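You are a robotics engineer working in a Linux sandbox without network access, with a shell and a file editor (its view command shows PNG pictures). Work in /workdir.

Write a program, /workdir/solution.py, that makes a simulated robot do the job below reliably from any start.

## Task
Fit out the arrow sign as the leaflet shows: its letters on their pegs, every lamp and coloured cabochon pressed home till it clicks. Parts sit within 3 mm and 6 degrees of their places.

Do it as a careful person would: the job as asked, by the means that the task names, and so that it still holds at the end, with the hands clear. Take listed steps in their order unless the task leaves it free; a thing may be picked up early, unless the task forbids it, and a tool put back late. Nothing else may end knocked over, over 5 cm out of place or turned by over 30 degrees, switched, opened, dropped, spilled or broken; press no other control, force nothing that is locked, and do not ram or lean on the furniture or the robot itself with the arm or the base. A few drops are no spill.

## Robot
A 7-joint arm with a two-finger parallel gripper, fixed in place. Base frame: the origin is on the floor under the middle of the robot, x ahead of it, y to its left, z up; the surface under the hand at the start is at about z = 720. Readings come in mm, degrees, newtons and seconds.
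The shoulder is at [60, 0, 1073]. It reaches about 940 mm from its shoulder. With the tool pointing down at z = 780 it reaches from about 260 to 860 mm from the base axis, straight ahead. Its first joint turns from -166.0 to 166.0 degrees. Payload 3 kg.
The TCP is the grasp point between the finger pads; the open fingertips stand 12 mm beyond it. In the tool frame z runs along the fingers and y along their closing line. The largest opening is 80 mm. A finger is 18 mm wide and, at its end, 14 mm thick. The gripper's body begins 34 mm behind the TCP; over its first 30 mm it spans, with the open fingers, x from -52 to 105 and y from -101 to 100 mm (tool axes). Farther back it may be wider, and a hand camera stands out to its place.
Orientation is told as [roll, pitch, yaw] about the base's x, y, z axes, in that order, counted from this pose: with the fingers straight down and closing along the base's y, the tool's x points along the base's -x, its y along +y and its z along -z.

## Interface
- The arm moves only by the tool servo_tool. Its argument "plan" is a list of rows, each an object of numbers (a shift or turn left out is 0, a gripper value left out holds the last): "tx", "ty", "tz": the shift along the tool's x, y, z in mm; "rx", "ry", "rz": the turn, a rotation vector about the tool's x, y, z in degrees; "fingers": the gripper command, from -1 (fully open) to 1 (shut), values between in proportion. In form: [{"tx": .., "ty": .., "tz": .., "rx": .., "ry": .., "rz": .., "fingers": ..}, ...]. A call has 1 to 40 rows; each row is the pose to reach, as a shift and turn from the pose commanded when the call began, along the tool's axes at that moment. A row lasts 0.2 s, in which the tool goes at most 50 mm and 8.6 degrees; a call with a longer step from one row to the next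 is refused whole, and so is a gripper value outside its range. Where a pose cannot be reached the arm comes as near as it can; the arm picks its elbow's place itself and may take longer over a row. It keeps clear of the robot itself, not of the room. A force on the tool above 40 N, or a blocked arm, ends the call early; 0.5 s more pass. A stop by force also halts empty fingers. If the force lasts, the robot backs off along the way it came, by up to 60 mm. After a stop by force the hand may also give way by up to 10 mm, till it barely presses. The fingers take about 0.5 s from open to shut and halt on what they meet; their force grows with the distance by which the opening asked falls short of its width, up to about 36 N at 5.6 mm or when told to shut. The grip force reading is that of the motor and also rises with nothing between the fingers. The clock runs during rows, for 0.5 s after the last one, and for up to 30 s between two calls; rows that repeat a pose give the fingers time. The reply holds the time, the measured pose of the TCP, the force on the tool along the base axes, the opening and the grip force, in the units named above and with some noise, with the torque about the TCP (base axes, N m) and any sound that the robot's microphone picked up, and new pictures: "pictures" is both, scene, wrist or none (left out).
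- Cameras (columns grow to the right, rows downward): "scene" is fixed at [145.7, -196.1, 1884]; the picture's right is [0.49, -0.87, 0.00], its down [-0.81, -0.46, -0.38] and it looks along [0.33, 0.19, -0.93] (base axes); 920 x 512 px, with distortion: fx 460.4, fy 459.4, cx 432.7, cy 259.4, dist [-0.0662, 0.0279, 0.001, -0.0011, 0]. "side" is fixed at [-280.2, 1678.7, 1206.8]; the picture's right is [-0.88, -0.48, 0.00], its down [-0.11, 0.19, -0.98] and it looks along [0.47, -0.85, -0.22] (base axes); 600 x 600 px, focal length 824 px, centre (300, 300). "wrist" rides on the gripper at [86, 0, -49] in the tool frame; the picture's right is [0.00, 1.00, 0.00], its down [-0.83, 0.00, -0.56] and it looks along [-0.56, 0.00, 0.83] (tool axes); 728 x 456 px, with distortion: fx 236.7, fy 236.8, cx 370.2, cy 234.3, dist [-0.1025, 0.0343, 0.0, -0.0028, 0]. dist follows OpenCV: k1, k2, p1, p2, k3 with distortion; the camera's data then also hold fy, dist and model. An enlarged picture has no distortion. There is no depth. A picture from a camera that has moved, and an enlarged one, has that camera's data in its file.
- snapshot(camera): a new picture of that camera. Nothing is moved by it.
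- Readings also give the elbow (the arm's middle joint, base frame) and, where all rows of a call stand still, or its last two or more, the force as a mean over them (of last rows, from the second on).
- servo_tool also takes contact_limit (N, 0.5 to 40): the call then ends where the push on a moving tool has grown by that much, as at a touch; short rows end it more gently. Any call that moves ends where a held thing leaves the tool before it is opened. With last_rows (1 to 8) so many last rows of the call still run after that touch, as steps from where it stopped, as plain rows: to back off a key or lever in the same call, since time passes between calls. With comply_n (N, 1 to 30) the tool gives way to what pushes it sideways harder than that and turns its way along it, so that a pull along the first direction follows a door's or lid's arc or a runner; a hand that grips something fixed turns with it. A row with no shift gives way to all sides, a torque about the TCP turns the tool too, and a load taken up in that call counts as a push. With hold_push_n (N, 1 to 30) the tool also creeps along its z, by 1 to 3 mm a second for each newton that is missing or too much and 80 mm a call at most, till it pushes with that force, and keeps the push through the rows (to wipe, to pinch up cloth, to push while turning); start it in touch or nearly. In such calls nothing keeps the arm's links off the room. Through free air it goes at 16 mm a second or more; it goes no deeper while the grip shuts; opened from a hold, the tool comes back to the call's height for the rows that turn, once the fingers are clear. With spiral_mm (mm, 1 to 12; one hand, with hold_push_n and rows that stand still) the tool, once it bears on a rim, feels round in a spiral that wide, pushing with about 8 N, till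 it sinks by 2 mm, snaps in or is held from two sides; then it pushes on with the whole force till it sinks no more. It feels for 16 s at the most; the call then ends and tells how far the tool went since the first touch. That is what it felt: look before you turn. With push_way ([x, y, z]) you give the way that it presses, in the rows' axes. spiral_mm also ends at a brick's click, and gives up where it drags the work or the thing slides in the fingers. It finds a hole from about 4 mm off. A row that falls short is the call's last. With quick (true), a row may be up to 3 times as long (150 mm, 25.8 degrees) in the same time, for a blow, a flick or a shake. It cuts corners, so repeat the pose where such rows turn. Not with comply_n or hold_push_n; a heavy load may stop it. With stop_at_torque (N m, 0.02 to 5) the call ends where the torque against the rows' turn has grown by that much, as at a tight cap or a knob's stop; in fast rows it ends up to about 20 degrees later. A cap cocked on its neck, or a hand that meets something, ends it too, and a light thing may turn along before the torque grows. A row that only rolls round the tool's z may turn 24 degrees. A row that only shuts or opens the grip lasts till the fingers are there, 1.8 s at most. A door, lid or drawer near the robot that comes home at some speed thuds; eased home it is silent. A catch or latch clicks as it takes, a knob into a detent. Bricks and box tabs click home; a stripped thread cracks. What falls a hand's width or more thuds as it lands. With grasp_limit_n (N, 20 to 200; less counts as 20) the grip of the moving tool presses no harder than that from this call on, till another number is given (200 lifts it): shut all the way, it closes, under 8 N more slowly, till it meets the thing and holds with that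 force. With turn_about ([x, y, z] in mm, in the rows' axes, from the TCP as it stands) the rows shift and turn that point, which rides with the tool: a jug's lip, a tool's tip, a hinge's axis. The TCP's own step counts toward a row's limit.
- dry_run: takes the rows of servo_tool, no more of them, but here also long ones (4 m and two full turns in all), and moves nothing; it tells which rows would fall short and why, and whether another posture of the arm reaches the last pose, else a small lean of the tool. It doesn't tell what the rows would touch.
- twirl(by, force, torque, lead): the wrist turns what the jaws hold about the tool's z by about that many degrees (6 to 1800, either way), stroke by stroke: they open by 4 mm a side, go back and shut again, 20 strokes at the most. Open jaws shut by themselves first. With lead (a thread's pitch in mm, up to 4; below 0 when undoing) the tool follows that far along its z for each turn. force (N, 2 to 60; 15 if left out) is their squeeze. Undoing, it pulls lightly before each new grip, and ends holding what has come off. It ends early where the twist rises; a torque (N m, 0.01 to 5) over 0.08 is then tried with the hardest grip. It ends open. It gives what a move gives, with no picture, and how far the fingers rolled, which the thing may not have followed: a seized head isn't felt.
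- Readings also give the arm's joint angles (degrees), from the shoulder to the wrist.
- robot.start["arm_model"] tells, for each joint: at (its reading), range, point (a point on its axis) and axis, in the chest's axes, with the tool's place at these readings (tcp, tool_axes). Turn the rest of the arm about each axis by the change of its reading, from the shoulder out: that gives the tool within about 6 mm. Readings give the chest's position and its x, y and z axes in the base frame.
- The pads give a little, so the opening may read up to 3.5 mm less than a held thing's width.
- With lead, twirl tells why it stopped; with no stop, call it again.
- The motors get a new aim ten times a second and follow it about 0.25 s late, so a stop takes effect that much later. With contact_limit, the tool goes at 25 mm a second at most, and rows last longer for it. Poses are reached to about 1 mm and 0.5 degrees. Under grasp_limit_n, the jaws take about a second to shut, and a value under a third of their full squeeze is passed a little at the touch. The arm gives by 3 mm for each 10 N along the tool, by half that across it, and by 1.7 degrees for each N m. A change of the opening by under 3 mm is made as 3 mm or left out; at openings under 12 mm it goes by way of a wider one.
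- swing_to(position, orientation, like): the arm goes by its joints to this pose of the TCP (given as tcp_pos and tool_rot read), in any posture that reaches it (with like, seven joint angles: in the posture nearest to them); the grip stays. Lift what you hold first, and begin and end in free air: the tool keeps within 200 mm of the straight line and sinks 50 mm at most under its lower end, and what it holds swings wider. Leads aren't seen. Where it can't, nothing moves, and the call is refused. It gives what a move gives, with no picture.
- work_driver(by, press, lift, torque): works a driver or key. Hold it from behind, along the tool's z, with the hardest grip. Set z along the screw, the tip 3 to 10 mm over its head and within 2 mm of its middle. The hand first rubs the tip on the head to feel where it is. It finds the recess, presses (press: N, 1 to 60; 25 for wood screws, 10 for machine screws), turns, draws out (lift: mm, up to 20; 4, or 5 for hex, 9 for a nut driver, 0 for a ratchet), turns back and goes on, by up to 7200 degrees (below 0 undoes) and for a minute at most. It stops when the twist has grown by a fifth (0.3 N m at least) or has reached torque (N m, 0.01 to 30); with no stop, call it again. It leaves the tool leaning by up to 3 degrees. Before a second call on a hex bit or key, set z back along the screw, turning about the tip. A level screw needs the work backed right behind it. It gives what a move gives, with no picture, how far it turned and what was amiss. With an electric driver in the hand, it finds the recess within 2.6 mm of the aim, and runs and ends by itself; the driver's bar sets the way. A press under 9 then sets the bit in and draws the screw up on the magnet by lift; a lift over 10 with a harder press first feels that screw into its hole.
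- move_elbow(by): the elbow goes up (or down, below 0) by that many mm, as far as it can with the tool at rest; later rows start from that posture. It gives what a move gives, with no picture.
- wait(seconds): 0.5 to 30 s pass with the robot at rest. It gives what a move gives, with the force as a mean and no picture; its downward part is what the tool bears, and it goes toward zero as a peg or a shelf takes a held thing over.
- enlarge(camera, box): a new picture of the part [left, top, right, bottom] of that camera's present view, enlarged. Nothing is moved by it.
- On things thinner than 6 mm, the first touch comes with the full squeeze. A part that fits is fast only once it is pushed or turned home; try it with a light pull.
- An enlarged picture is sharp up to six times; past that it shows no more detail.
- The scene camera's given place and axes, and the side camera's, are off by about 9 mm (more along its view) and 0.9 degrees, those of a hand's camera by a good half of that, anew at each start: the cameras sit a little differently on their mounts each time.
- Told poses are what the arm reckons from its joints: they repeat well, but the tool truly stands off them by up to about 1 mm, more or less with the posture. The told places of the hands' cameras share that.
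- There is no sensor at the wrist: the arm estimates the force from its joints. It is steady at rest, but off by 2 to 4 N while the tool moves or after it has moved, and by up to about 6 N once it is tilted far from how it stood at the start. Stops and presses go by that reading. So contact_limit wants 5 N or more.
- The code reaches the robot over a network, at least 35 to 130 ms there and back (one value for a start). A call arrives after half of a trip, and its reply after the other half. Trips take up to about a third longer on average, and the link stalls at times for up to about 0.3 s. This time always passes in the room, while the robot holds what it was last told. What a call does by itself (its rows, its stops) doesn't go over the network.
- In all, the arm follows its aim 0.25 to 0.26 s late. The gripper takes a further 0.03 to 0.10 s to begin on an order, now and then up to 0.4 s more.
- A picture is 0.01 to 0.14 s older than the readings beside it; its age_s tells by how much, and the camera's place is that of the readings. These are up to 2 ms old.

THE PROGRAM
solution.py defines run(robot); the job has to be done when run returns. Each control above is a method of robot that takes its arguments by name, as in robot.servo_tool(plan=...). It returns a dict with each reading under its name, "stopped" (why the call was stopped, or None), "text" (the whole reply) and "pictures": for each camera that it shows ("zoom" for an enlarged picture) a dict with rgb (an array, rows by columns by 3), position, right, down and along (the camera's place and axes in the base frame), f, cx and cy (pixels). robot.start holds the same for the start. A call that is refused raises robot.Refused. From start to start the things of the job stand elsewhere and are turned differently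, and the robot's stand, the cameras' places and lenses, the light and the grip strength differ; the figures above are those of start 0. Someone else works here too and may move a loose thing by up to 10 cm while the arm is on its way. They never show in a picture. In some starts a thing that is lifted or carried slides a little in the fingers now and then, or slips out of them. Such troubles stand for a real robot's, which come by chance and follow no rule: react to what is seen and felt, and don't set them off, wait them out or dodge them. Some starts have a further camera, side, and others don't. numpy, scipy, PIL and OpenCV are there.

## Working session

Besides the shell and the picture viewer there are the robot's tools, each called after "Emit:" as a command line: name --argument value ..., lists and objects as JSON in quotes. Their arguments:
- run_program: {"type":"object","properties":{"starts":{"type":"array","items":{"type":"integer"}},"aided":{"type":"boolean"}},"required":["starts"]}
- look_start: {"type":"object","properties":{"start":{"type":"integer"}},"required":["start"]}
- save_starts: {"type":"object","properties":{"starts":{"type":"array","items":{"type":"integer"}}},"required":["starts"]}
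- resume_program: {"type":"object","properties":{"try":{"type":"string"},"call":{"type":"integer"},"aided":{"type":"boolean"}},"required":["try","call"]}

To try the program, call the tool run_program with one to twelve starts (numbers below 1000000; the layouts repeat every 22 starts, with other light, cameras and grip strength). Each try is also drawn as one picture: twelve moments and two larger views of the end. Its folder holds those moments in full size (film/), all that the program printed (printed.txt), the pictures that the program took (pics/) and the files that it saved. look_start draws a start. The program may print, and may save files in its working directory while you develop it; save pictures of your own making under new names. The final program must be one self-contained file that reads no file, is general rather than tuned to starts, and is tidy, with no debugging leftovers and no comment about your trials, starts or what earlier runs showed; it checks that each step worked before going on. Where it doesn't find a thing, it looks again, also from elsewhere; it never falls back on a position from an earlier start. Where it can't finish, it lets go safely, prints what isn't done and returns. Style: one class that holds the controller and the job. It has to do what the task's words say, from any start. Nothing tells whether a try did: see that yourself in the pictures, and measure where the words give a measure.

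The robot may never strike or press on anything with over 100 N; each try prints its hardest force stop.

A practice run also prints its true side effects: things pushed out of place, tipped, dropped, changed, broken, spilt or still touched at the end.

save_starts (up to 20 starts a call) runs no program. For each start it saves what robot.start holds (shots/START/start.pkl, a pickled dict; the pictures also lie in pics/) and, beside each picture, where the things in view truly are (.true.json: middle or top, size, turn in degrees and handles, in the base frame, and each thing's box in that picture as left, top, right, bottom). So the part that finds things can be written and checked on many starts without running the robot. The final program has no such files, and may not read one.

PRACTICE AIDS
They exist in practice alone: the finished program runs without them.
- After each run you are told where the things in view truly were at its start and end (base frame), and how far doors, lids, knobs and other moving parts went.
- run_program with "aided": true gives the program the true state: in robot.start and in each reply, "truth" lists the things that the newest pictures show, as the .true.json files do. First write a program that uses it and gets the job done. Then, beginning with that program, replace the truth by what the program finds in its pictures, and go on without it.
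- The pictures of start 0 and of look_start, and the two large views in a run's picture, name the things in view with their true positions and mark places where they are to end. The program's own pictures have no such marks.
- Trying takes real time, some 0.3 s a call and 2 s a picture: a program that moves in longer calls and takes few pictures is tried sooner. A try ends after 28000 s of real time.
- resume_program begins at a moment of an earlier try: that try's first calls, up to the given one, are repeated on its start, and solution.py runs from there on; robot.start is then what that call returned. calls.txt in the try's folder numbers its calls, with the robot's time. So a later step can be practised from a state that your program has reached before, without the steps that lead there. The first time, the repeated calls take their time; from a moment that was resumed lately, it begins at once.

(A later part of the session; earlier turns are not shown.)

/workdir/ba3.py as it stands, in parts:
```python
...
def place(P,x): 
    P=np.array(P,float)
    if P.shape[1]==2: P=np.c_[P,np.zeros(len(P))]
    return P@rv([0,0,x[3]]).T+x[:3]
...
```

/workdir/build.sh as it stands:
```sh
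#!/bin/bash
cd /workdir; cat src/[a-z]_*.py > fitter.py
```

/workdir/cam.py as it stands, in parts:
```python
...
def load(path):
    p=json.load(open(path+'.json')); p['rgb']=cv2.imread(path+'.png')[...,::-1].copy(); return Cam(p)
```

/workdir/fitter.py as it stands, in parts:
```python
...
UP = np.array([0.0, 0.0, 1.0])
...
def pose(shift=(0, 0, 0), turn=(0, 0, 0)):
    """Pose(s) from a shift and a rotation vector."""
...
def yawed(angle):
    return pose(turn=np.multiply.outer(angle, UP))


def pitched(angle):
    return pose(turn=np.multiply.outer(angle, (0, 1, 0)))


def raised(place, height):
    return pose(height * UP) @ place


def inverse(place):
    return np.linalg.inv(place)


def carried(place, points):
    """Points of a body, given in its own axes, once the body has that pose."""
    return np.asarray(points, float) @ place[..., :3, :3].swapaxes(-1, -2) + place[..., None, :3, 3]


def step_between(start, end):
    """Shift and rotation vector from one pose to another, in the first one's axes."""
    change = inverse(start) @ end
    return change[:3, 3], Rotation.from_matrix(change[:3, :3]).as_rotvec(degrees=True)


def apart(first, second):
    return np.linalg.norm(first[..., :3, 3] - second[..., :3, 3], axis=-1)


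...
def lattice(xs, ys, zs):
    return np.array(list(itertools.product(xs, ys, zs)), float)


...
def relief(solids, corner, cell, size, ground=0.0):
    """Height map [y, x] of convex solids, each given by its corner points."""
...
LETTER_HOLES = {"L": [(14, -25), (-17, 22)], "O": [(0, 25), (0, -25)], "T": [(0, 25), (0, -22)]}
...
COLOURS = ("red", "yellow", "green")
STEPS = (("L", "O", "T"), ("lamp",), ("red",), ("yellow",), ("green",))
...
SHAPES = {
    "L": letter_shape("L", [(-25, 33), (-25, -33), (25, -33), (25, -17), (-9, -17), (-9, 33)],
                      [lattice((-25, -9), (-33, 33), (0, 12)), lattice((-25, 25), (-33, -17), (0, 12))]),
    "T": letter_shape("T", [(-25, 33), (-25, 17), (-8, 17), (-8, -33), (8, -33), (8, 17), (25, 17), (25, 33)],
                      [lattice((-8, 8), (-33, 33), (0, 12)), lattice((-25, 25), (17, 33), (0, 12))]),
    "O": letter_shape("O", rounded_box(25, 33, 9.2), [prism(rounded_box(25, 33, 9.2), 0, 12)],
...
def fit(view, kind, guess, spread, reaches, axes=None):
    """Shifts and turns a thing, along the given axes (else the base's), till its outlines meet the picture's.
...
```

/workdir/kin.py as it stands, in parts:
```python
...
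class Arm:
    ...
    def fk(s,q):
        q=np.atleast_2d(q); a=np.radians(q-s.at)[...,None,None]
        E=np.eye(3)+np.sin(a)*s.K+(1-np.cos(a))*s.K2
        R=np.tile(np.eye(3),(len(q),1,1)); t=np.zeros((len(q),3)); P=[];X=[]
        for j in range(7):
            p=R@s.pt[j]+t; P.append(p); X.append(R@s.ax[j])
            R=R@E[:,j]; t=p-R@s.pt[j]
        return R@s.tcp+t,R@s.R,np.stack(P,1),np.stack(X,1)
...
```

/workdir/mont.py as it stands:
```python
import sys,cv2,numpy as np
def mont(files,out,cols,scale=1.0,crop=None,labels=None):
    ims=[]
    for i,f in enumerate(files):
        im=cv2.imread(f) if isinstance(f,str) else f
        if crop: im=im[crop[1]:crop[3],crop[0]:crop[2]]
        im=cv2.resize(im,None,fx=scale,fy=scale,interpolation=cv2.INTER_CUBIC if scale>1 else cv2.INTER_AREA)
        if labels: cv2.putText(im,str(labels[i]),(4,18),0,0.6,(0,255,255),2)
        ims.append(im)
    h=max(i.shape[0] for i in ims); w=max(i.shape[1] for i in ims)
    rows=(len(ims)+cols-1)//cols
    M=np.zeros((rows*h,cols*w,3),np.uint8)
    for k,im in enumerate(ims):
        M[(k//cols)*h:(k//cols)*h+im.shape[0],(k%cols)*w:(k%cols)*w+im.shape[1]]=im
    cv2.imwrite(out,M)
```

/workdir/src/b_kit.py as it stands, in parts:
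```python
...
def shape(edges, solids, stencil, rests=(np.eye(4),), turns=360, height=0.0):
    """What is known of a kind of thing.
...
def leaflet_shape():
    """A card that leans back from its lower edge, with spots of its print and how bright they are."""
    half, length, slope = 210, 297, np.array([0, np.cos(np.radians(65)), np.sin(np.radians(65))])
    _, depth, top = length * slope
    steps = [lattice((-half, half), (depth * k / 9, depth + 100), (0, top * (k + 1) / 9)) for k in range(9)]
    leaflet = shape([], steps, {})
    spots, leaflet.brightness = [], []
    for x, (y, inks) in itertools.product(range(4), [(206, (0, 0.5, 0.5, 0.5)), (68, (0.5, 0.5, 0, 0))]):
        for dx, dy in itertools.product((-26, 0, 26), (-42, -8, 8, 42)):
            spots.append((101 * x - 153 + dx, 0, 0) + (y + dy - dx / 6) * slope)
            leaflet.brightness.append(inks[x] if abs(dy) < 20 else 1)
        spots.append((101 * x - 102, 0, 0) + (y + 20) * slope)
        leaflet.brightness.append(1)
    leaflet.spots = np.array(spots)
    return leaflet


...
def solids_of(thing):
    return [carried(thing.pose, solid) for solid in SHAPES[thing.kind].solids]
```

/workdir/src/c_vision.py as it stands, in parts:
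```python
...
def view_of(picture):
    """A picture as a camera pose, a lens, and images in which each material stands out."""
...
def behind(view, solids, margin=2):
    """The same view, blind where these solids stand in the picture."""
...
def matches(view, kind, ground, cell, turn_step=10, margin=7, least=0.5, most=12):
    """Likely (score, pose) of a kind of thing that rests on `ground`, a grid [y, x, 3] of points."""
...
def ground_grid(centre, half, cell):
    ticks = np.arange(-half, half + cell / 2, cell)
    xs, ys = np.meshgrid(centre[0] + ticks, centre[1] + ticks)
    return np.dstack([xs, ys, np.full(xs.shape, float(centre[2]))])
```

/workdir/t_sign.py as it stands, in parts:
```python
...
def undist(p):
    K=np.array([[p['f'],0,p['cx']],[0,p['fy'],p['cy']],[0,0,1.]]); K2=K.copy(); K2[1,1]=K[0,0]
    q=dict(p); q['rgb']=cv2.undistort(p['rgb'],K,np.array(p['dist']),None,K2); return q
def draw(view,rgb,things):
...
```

View /workdir/v/a.png

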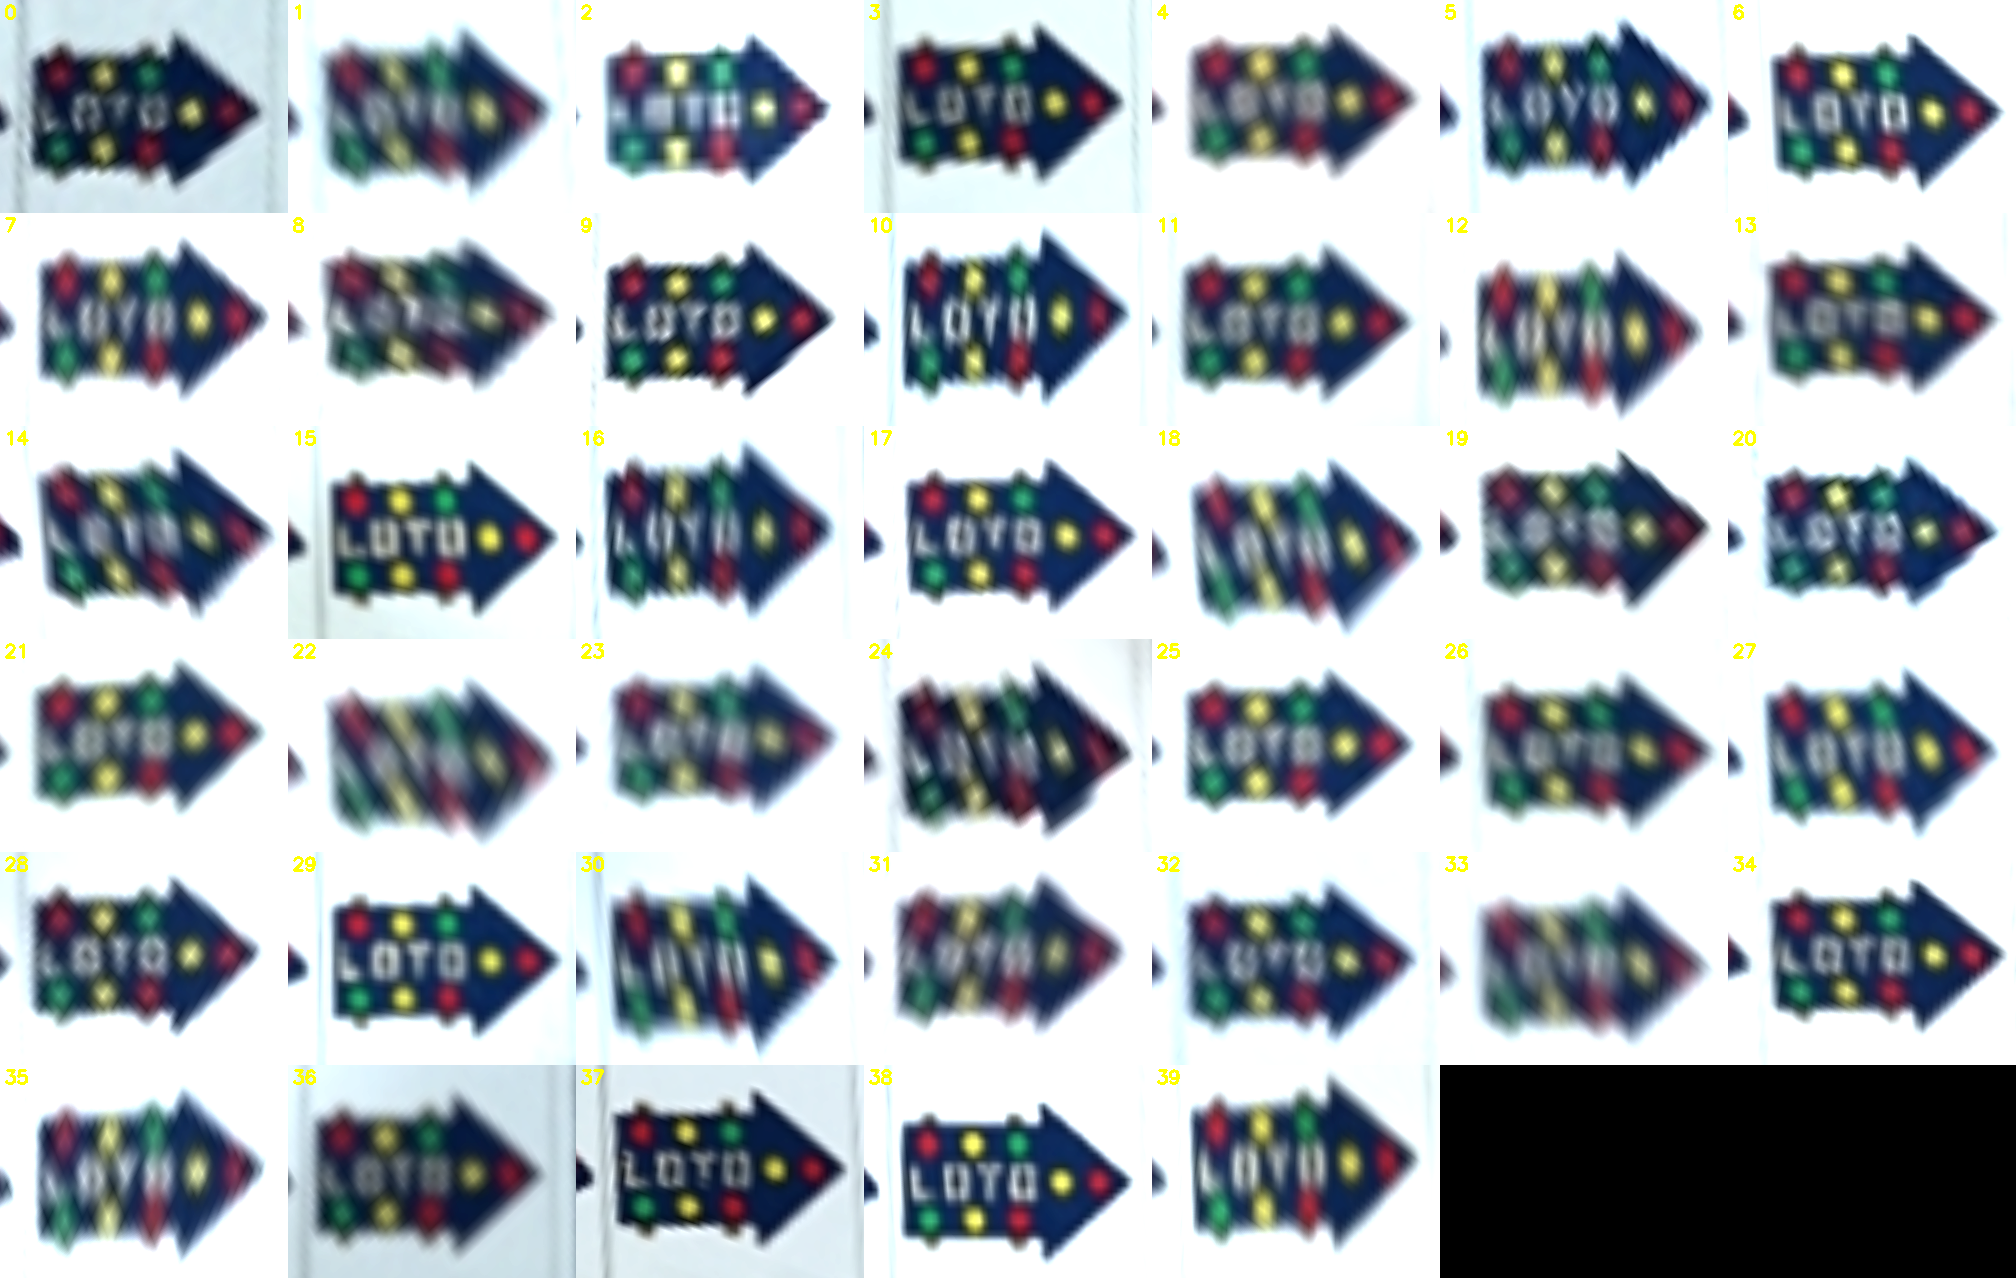

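View /workdir/v/b.png

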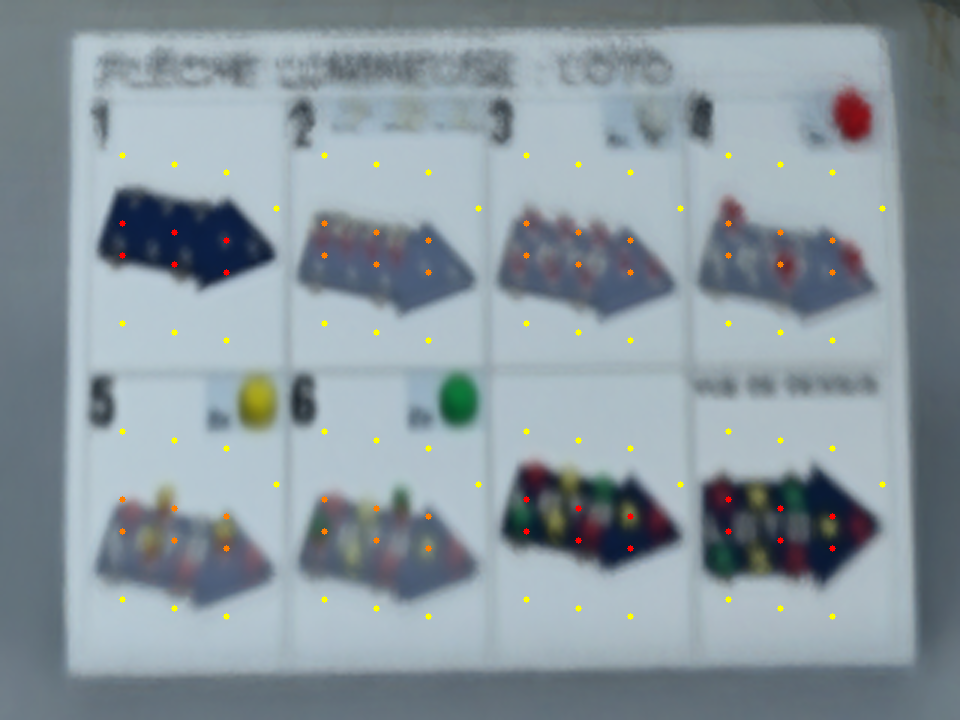

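```bash
cd /workdir; sed -i 's/np.radians(65)/np.radians(62)/g; s/101 \* x - 153 + dx/100 * x - 155 + dx/; s/101 \* x - 102/100 * x - 105/; s/(206, (0, 0.5/(202, (0, 0.5/' src/b_kit.py; ./build.sh; python - <<'E'
import pickle,numpy as np
from kin import *
np.set_printoptions(suppress=True,precision=2,linewidth=150)
for i in (0,6,15):
    s=pickle.load(open(f'shots/{i}/start.pkl','rb')); a=Arm(s)
    t,R,P,X=a.fk(np.zeros(7)); print(t,R[0].round(3),P[0],X[0].round(3),sep='\n')
E
python - <<'E'
import sys; sys.path.insert(0,'/workdir')
from mont import *
mont(['/workdir/shots/%d/pics/000_scene.png'%i for i in (21,9,3,5)],'/workdir/v/a.png',2,1.0)
E
```

```text
[[ -28.02    0.02 1980.07]]
[[ 1. -0.  0.]
 [ 0.  1.  0.]
 [-0. -0.  1.]]
[[  59.9     0.1  1073.  ]
 [  59.9     0.1  1073.  ]
 [  59.87    0.08 1389.02]
 [ 142.39    0.08 1389.05]
 [  59.93    0.07 1773.11]
 [  59.93    0.07 1773.11]
 [ -28.08    0.06 1880.07]]
[[ 0.  0.  1.]
 [-0.  1.  0.]
 [ 0.  0.  1.]
 [ 0.  1. -0.]
 [ 0.  0.  1.]
 [-0.  1.  0.]
 [ 0.  0.  1.]]
[[ -28.12    0.07 1979.85]]
[[ 1. -0. -0.]
 [ 0.  1.  0.]
 [ 0. -0.  1.]]
[[  60.      0.1  1072.9 ]
 [  60.      0.1  1072.9 ]
 [  59.96    0.11 1388.89]
 [ 142.44    0.07 1388.88]
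 [  59.91    0.04 1772.9 ]
 [  59.91    0.04 1772.9 ]
 [ -28.08    0.12 1879.85]]
[[ 0.  0.  1.]
 [ 0.  1.  0.]
 [-0. -0.  1.]
 [ 0.  1. -0.]
 [ 0.  0.  1.]
 [-0.  1.  0.]
 [-0.  0.  1.]]
[[ -28.18    0.2  1980.07]]
[[ 1.  0. -0.]
 [-0.  1. -0.]
 [ 0.  0.  1.]]
[[  59.9     0.09 1073.  ]
 [  59.9     0.09 1073.  ]
 [  59.88    0.04 1389.02]
 [ 142.35    0.09 1389.  ]
 [  59.82    0.06 1773.01]
 [  59.82    0.06 1773.01]
 [ -28.16    0.15 1880.07]]
[[ 0.  0.  1.]
 [ 0.  1.  0.]
 [-0. -0.  1.]
 [ 0.  1. -0.]
 [ 0.  0.  1.]
 [ 0.  1. -0.]
 [-0.  0.  1.]]
```

View /workdir/v/a.png

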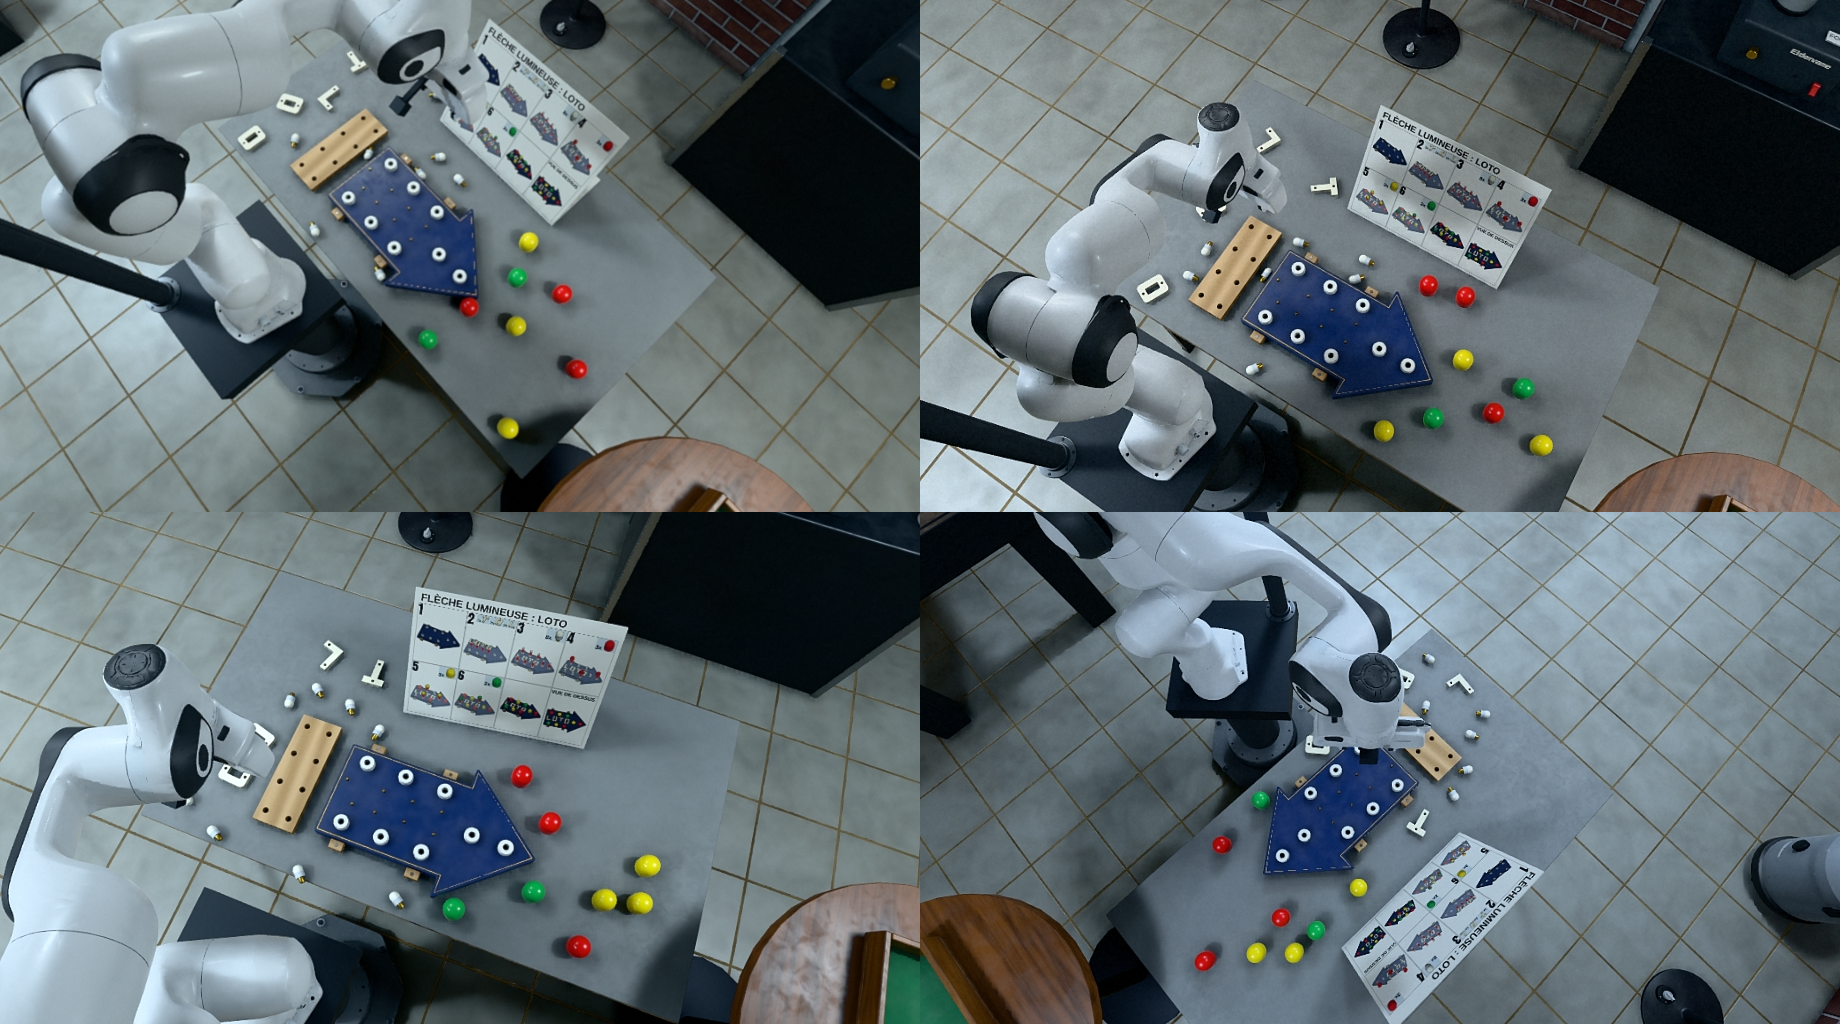

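```bash
cd /workdir; cat > src/d_arm.py <<'E'
# ---------------------------------------------------------------- arm and hand

UPPER_ARM, FOREARM, WRIST_TO_TCP = np.array([(82.5, 0, 316), (-82.5, 0, 384), (-88, 0, 207)])
POINTING_DOWN = pitched(180)
FULLY_OPEN = 80.0
# Spheres (x, y, z, radius): the hand's in tool axes, the forearm's about the wrist.
HAND_SPHERES = np.vstack([
    np.insert(points, 3, radius, axis=1) for points, radius in [
        (lattice((-20, 0, 20), np.linspace(-102, 102, 13), (-34,)), 1),
        (lattice((-24, 24), np.linspace(-100, 100, 6), (-66, -98)), 2),
        (lattice((-52,), (-25, -8, 8, 25), (-50, -72, -95)), 1),
        (np.array([(x, y, z) for x, z in [(99, -56), (113, -78), (93, -92), (78, -70)] for y in (-14, 0, 14)]), 1),
        (lattice((45, 65), (0,), (-82,)), 12),
        (lattice((0,), (0,), (-135, -175, -215, -255)), 49),
        (lattice((45,), (0,), (-150,)), 38)]])
FOREARM_SPHERES = np.array([(0, 0, 0, 62), (0, 78, 0, 52), (0, 85, -70, 44), (0, 60, -140, 52),
                            (0, 20, -210, 60), (0, 0, -290, 64), (0, 0, -370, 80)], float)


def finger_points(opening):
    """Points on both fingers, in tool axes, for one or many openings."""
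    profile = [(0, 12), (7, 12), (14, 12), (0, 3), (14, 3), (14, -4), (20, -12), (0, -21), (26, -21)]
    points = np.array([(x, side * y, z) for side in (-1, 1) for x in (-9, 0, 9) for y, z in profile], float)
    outwards = np.repeat([(0, -0.5, 0), (0, 0.5, 0)], len(points) // 2, axis=0)
    return points + np.multiply.outer(opening, outwards)


def about(axis, angle):
    """Rotation matrices about the y (1) or z (2) axis; the angle in radians."""
    first, second = (axis + 1) % 3, (axis + 2) % 3
    matrix = np.zeros(np.shape(angle) + (3, 3))
    matrix[..., axis, axis] = 1
    matrix[..., first, first] = matrix[..., second, second] = np.cos(angle)
    matrix[..., second, first] = np.sin(angle)
    matrix[..., first, second] = -matrix[..., second, first]
    return matrix


def forward(arm, joints):
    """Poses of the forearm (at the wrist) and of the tool."""
    turns = [about(2 - k % 2, np.radians(joints[..., k])) for k in range(7)]
    upper = turns[0] @ turns[1] @ turns[2]
    forearm = pose(arm.shoulder + upper @ UPPER_ARM + upper @ turns[3] @ FOREARM)
    forearm[..., :3, :3] = upper @ turns[3] @ turns[4]
    hand = forearm[..., :3, :3] @ turns[5]
    tool = pose(forearm[..., :3, 3] + hand @ WRIST_TO_TCP)
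    tool[..., :3, :3] = hand @ turns[6]
    return forearm, tool


def postures(arm, tools, last_joint):
    """Joint angles [tool, choice, 7] that reach the tool poses with these angles of the last joint; else NaN."""
    hand = tools[:, None, :3, :3] @ about(2, -np.radians(last_joint))
    wrist = tools[:, None, :3, 3] - arm.shoulder - hand @ WRIST_TO_TCP
    lengths = np.linalg.norm([UPPER_ARM, FOREARM], axis=1)
    straight = np.arctan2(UPPER_ARM[0], UPPER_ARM[2]) - np.arctan2(FOREARM[0], FOREARM[2])
    seen_from_hand = np.einsum("...ji,...j->...i", hand, -wrist)
    with np.errstate(invalid="ignore"):
        elbow = straight + np.arccos(((wrist ** 2).sum(-1) - (lengths ** 2).sum()) / (2 * lengths.prod()))
        seen_from_forearm = -(about(1, -elbow) @ UPPER_ARM + FOREARM)
        roll = np.arcsin(-seen_from_hand[..., 1] / seen_from_forearm[..., 0])
    joints = np.full((2,) + roll.shape + (7,), np.nan)
    ok = np.isfinite(roll)
    x, _, z = seen_from_forearm[ok].T
    for branch, fifth in enumerate([roll[ok], np.copysign(np.pi, roll[ok]) - roll[ok]]):
        sixth = np.arctan2(x * np.cos(fifth), z) - np.arctan2(seen_from_hand[ok, 0], seen_from_hand[ok, 2])
        sixth = (sixth + np.pi / 2) % (2 * np.pi) - np.pi / 2
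        upper = hand[ok] @ about(1, -sixth) @ about(2, -fifth) @ about(1, -elbow[ok])
        lean = np.where(upper[:, 2, 0] < 0, 1, -1)
        joints[branch, ok] = np.degrees(np.column_stack([
            np.arctan2(lean * upper[:, 1, 2], lean * upper[:, 0, 2]), lean * np.arccos(upper[:, 2, 2].clip(-1, 1)),
            np.arctan2(lean * upper[:, 2, 1], -lean * upper[:, 2, 0]), elbow[ok], fifth, sixth,
            np.radians(np.broadcast_to(last_joint, ok.shape)[ok])]))
    return np.concatenate(joints, axis=1)


def strain(arm, joints):
    """How awkward postures are: near a joint's stop, stretched, folded or twisted. Infinite if impossible."""
    room = np.minimum(joints - arm.low, arm.high - joints)
    cost = (np.maximum(0, 1 - room / (30, 15, 30, 15, 30, 20, 40)) ** 2).sum(-1) * 3
    cost += (np.maximum(0, 55 - joints[..., 3]) / 20) ** 2 + (np.maximum(0, joints[..., 5] - 110) / 30) ** 2
    cost += (np.minimum(0, joints[..., 1]) / 30) ** 2 + (joints[..., 2] / 80) ** 2 + (joints[..., 4] / 150) ** 2
    return np.where(room.min(-1) > 2, cost, np.inf)


def clearance_map(solids, frame, cell=1.5, corner=(-600, -780), size=(1020, 920)):
    """For each height that occurs, the level distance to the nearest solid that is as high."""
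    to_frame = inverse(frame)
    heights = np.ceil(relief([carried(to_frame, solid) for solid in solids], corner, cell, size) - 0.25)
    levels = np.unique(heights)[1:]
    distances = [cv2.convertScaleAbs(cv2.distanceTransform((heights < top).astype(np.uint8), cv2.DIST_L2, 5),
                                     alpha=2 * cell) for top in levels]
    return Record(to_frame=to_frame, corner=corner, cell=cell, levels=levels, half_mm=np.dstack(distances))


def clearance(field, points):
    """Distances from points to the table and to what stands on it."""
    local = carried(field.to_frame, points).astype(np.float32)
    column, row = np.moveaxis(((local[..., :2] - field.corner) / field.cell).round().astype(int), -1, 0)
    rows, columns = field.half_mm.shape[:2]
    across = field.half_mm[row.clip(0, rows - 1), column.clip(0, columns - 1)] * np.float32(0.5)
    above = np.maximum(local[..., 2:] - field.levels, 0)
    return np.minimum(np.sqrt((across ** 2 + above ** 2).min(-1)), local[..., 2])


def sphere_room(field, places, spheres):
    return (clearance(field, carried(places, spheres[:, :3])) - spheres[:, 3]).min(-1)


def finger_room(field, tools, openings):
    """Heights are known better than sideways places, so the fingertips may go close over a surface."""
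    return clearance(field, carried(tools, finger_points(openings)) + 4.5 * UP).min(-1)


def tightness(room, least, ample):
    return np.where(room < least, np.inf, 2.5 * np.maximum(0, (ample - room) / (ample - least)) ** 2)


def rate(arm, field, tools, openings, rise):
    """The cost of bringing the tool straight down to each pose from `rise` above, and the posture up there."""
    costs, joints = np.full(len(tools), np.inf), np.full((len(tools), 7), np.nan)
    openings = np.broadcast_to(openings, costs.shape)
    candidates = np.flatnonzero((tools[:, 2, 2] < -0.35) & (np.linalg.norm(tools[:, :3, 3] - arm.shoulder, axis=1) < 970))
    last_joint = np.arange(arm.low[6] + 4, arm.high[6], 5)
    for chunk in np.array_split(candidates, len(candidates) // 400 + 1):
        cost = tightness(sphere_room(field, tools[chunk], HAND_SPHERES), 3, 16)
        cost += tightness(finger_room(field, tools[chunk], openings[chunk]), 2, 6)
        chunk, cost = chunk[np.isfinite(cost)], cost[np.isfinite(cost)]
        if not len(chunk):
            continue
        low, high = postures(arm, tools[chunk], last_joint), postures(arm, raised(tools[chunk], rise), last_joint)
        effort = np.maximum(strain(arm, low), strain(arm, high)) + (np.nan_to_num(high - low)[..., 2:] ** 2).sum(-1) / 4000
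        best = np.arange(len(chunk)), effort.argmin(1)
        forearms = forward(arm, np.nan_to_num(low[best]))[0]
        costs[chunk] = cost + effort[best] + tightness(sphere_room(field, forearms, FOREARM_SPHERES), 10, 40)
        joints[chunk] = high[best]
    return costs, joints


def grasp_table(kind):
    """Ways to hold a part: tool poses in its own axes, its widths there, and how much less safe each is."""
    grasps = []
    if kind in COLOURS:
        for lean, yaw, (short, doubt) in itertools.product(range(-170, 181, 10), (0, 180), [(0, 0), (8, 1.5)]):
            tool = pose((0, 0, 25)) @ yawed(yaw) @ POINTING_DOWN @ pitched(lean) @ pose((0, 0, -short))
            grasps.append((tool, 43.5, doubt))
    else:
        grips = {"L": [(-17, 4, 90, 16, 0), (-17, 22, 90, 16, 0.4), (12, -25, 0, 16, 0.4), (0, -25, 90, 50, 0.6),
                       (-17, 0, 0, 66, 0.8)],
                 "T": [(0, -6, 90, 16, 0), (0, -22, 90, 16, 0.5), (0, 25, 90, 50, 0.4), (0, 0, 0, 66, 0.8)],
                 "O": [(0, 0, 90, 50, 0), (0, 0, 0, 66, 0.3), (0, 15, 90, 50, 0.5), (0, -15, 90, 50, 0.5)],
                 "lamp": [(16, 0, 0, 21.5, 0), (10, 0, 0, 21.5, 0.1), (7.5, 0, 90, 39, 1.5)]}[kind]
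        for (x, y, yaw, width, doubt), flip, lean in itertools.product(grips, (0, 180), range(-40, 56, 5)):
            height = 1.5 + 12 * np.cos(np.radians(lean)) + 9 * abs(np.sin(np.radians(lean)))
            tool = pose((x, y, height)) @ yawed(yaw + flip) @ POINTING_DOWN @ pitched(lean)
            grasps.append((inverse(SHAPES[kind].rests[0]) @ tool, width, doubt))
    if kind == "lamp":
        grasps += [(pose((0, 0, 16)) @ POINTING_DOWN @ pitched(lean), 21.5, 0) for lean in (-15, 0, 15, 30)]
    tools, widths, doubts = map(np.array, zip(*grasps))
    return Record(tools=tools, widths=widths, openings=widths + 10, doubts=doubts)


GRASPS = {kind: grasp_table(kind) for step in STEPS for kind in step}


def look_alikes(kind, place):
    """The poses that cannot be told from this one."""
    if kind == "O":
        return place @ yawed(np.array([0, 180]))
    if kind not in LETTER_HOLES and abs(place[2, 2]) > 0.7:
        return place @ yawed(np.arange(0, 360, 15))
    return place[None]


def holds(arm, field, kind, place, rise):
    """For each grasp of a part at this place: the least cost, and the part's pose and the posture it takes."""
    grasps, alikes = GRASPS[kind], look_alikes(kind, place)
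    tools = (alikes[:, None] @ grasps.tools).reshape(-1, 4, 4)
    costs, joints = rate(arm, field, tools, np.tile(grasps.openings, len(alikes)), rise)
    lean = np.degrees(np.arccos(-tools[:, 2, 2].clip(-1, 1)))
    costs = (costs + (lean / (70 if kind == "lamp" else 35)) ** 2).reshape(len(alikes), -1)
    best, each = costs.argmin(0), np.arange(costs.shape[1])
    return Record(costs=costs[best, each] + grasps.doubts / 2, poses=alikes[best],
                  joints=joints.reshape(len(alikes), -1, 7)[best, each])


E
./build.sh; cat > t_lay.py <<'E'
# ground-truth-ish layouts for offline planning
from t_sign import *
D=pickle.load(open('signs.pkl','rb')); L={}
NAME={'angled letter':'L','round letter':'O','crossed letter':'T','plug-in lamp':'lamp'}
for i in range(40):
    s=pickle.load(open(f'shots/{i}/start.pkl','rb')); p=undist(s['pictures']['scene']); v=view_of(p); v.eye=D[i]['eye']; S=D[i]['S']
    l=L.setdefault(i%22,dict(S=[],leaf=D[i]['leaf'],parts=[]))
    l['S'].append(S)
    def add(kind,T):
        if all(apart(T,q.pose)>25 for q in l['parts']): l['parts'].append(Record(kind=kind,pose=T))
    for cam in ('scene','wrist','side'):
        try: TT=json.load(open(f'shots/{i}/pics/000_{cam}.true.json'))['things']
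        except FileNotFoundError: continue
        for t in TT:
            if t['name'] in NAME:
                k=NAME[t['name']]; T=pose((*t['centre'][:2],720))@yawed(t['yaw'])
                if k=='lamp': T=T@pose((-7.5,0,0))@SHAPES[k].rests[0]
                add(k,T)
    g=ground_grid(carried(S,[(200,100,-30)])[0],700,4)
    v=behind(v,solids_of(Record(kind='leaflet',pose=D[i]['leaf'])))
    for c in COLOURS:
        for sc,T in matches(v,c,g,4,least=0.7):
            f=fit(v,c,T,[5,5,.01,.01,.01,.01],[6,3,2]); u=(inverse(S)@f.pose)[:2,3]
            if f.agrees>0.5 and -200<u[1]<480 and -400<u[0]<770: add(c,f.pose)
    if i<3:
        print([(t['name'][:4],t['yaw']) for t in D[i]['T']][:12]); cv2.imwrite('v/a.png',cv2.resize(draw(v,p['rgb'],[(q.kind,q.pose) for q in l['parts']]),None,fx=2,fy=2)) if i==0 else 0
for k,l in L.items():
    S=l['S']; a=np.mean([step_between(np.eye(4),x)[1][2] for x in S]); l['S']=pose((*np.mean([x[:2,3] for x in S],0),750))@yawed(round(a/45)*45)
    print(k,{n:sum(q.kind==n for q in l['parts']) for n in GRASPS})
pickle.dump(L,open('layouts.pkl','wb'))
E
python t_lay.py
```

```text
[('angl', -48.0), ('roun', 72.0), ('cros', 91.0), ('roun', 74.0), ('plug', 177.0), ('plug', 179.0), ('plug', 159.0), ('plug', -169.0), ('plug', 82.0), ('plug', 115.0), ('plug', -155.0), ('plug', 129.0)]
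[('angl', -113.0), ('roun', -166.0), ('cros', 70.0), ('roun', 99.0), ('plug', -124.0), ('plug', 40.0), ('plug', -180.0), ('plug', 142.0), ('plug', 104.0), ('plug', -159.0), ('plug', -128.0), ('plug', 3.0)]
[('angl', -168.0), ('roun', 138.0), ('cros', 4.0), ('roun', -93.0), ('plug', 71.0), ('plug', 160.0), ('plug', -104.0), ('plug', 125.0), ('plug', -111.0), ('plug', -110.0), ('plug', 139.0), ('plug', -124.0)]
0 {'L': 1, 'O': 2, 'T': 1, 'lamp': 8, 'red': 3, 'yellow': 3, 'green': 2}
1 {'L': 1, 'O': 2, 'T': 1, 'lamp': 8, 'red': 3, 'yellow': 2, 'green': 2}
2 {'L': 1, 'O': 2, 'T': 1, 'lamp': 8, 'red': 5, 'yellow': 2, 'green': 2}
3 {'L': 1, 'O': 2, 'T': 1, 'lamp': 8, 'red': 3, 'yellow': 3, 'green': 2}
4 {'L': 1, 'O': 2, 'T': 1, 'lamp': 8, 'red': 3, 'yellow': 3, 'green': 2}
5 {'L': 1, 'O': 2, 'T': 1, 'lamp': 8, 'red': 3, 'yellow': 3, 'green': 2}
6 {'L': 1, 'O': 2, 'T': 1, 'lamp': 8, 'red': 4, 'yellow': 2, 'green': 2}
7 {'L': 1, 'O': 2, 'T': 1, 'lamp': 8, 'red': 4, 'yellow': 2, 'green': 2}
8 {'L': 1, 'O': 2, 'T': 1, 'lamp': 8, 'red': 3, 'yellow': 3, 'green': 2}
9 {'L': 1, 'O': 2, 'T': 1, 'lamp': 8, 'red': 3, 'yellow': 3, 'green': 2}
10 {'L': 1, 'O': 2, 'T': 1, 'lamp': 8, 'red': 3, 'yellow': 3, 'green': 2}
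11 {'L': 1, 'O': 2, 'T': 1, 'lamp': 8, 'red': 3, 'yellow': 3, 'green': 2}
12 {'L': 1, 'O': 2, 'T': 1, 'lamp': 8, 'red': 4, 'yellow': 2, 'green': 2}
13 {'L': 1, 'O': 2, 'T': 1, 'lamp': 8, 'red': 3, 'yellow': 3, 'green': 2}
14 {'L': 1, 'O': 2, 'T': 1, 'lamp': 8, 'red': 3, 'yellow': 3, 'green': 2}
15 {'L': 1, 'O': 2, 'T': 1, 'lamp': 8, 'red': 3, 'yellow': 3, 'green': 2}
16 {'L': 1, 'O': 2, 'T': 1, 'lamp': 8, 'red': 3, 'yellow': 3, 'green': 2}
17 {'L': 1, 'O': 2, 'T': 1, 'lamp': 8, 'red': 4, 'yellow': 2, 'green': 2}
18 {'L': 1, 'O': 2, 'T': 1, 'lamp': 8, 'red': 3, 'yellow': 3, 'green': 2}
19 {'L': 1, 'O': 2, 'T': 1, 'lamp': 8, 'red': 3, 'yellow': 3, 'green': 2}
20 {'L': 1, 'O': 2, 'T': 1, 'lamp': 8, 'red': 4, 'yellow': 3, 'green': 2}
21 {'L': 1, 'O': 2, 'T': 1, 'lamp': 8, 'red': 3, 'yellow': 3, 'green': 2}
```

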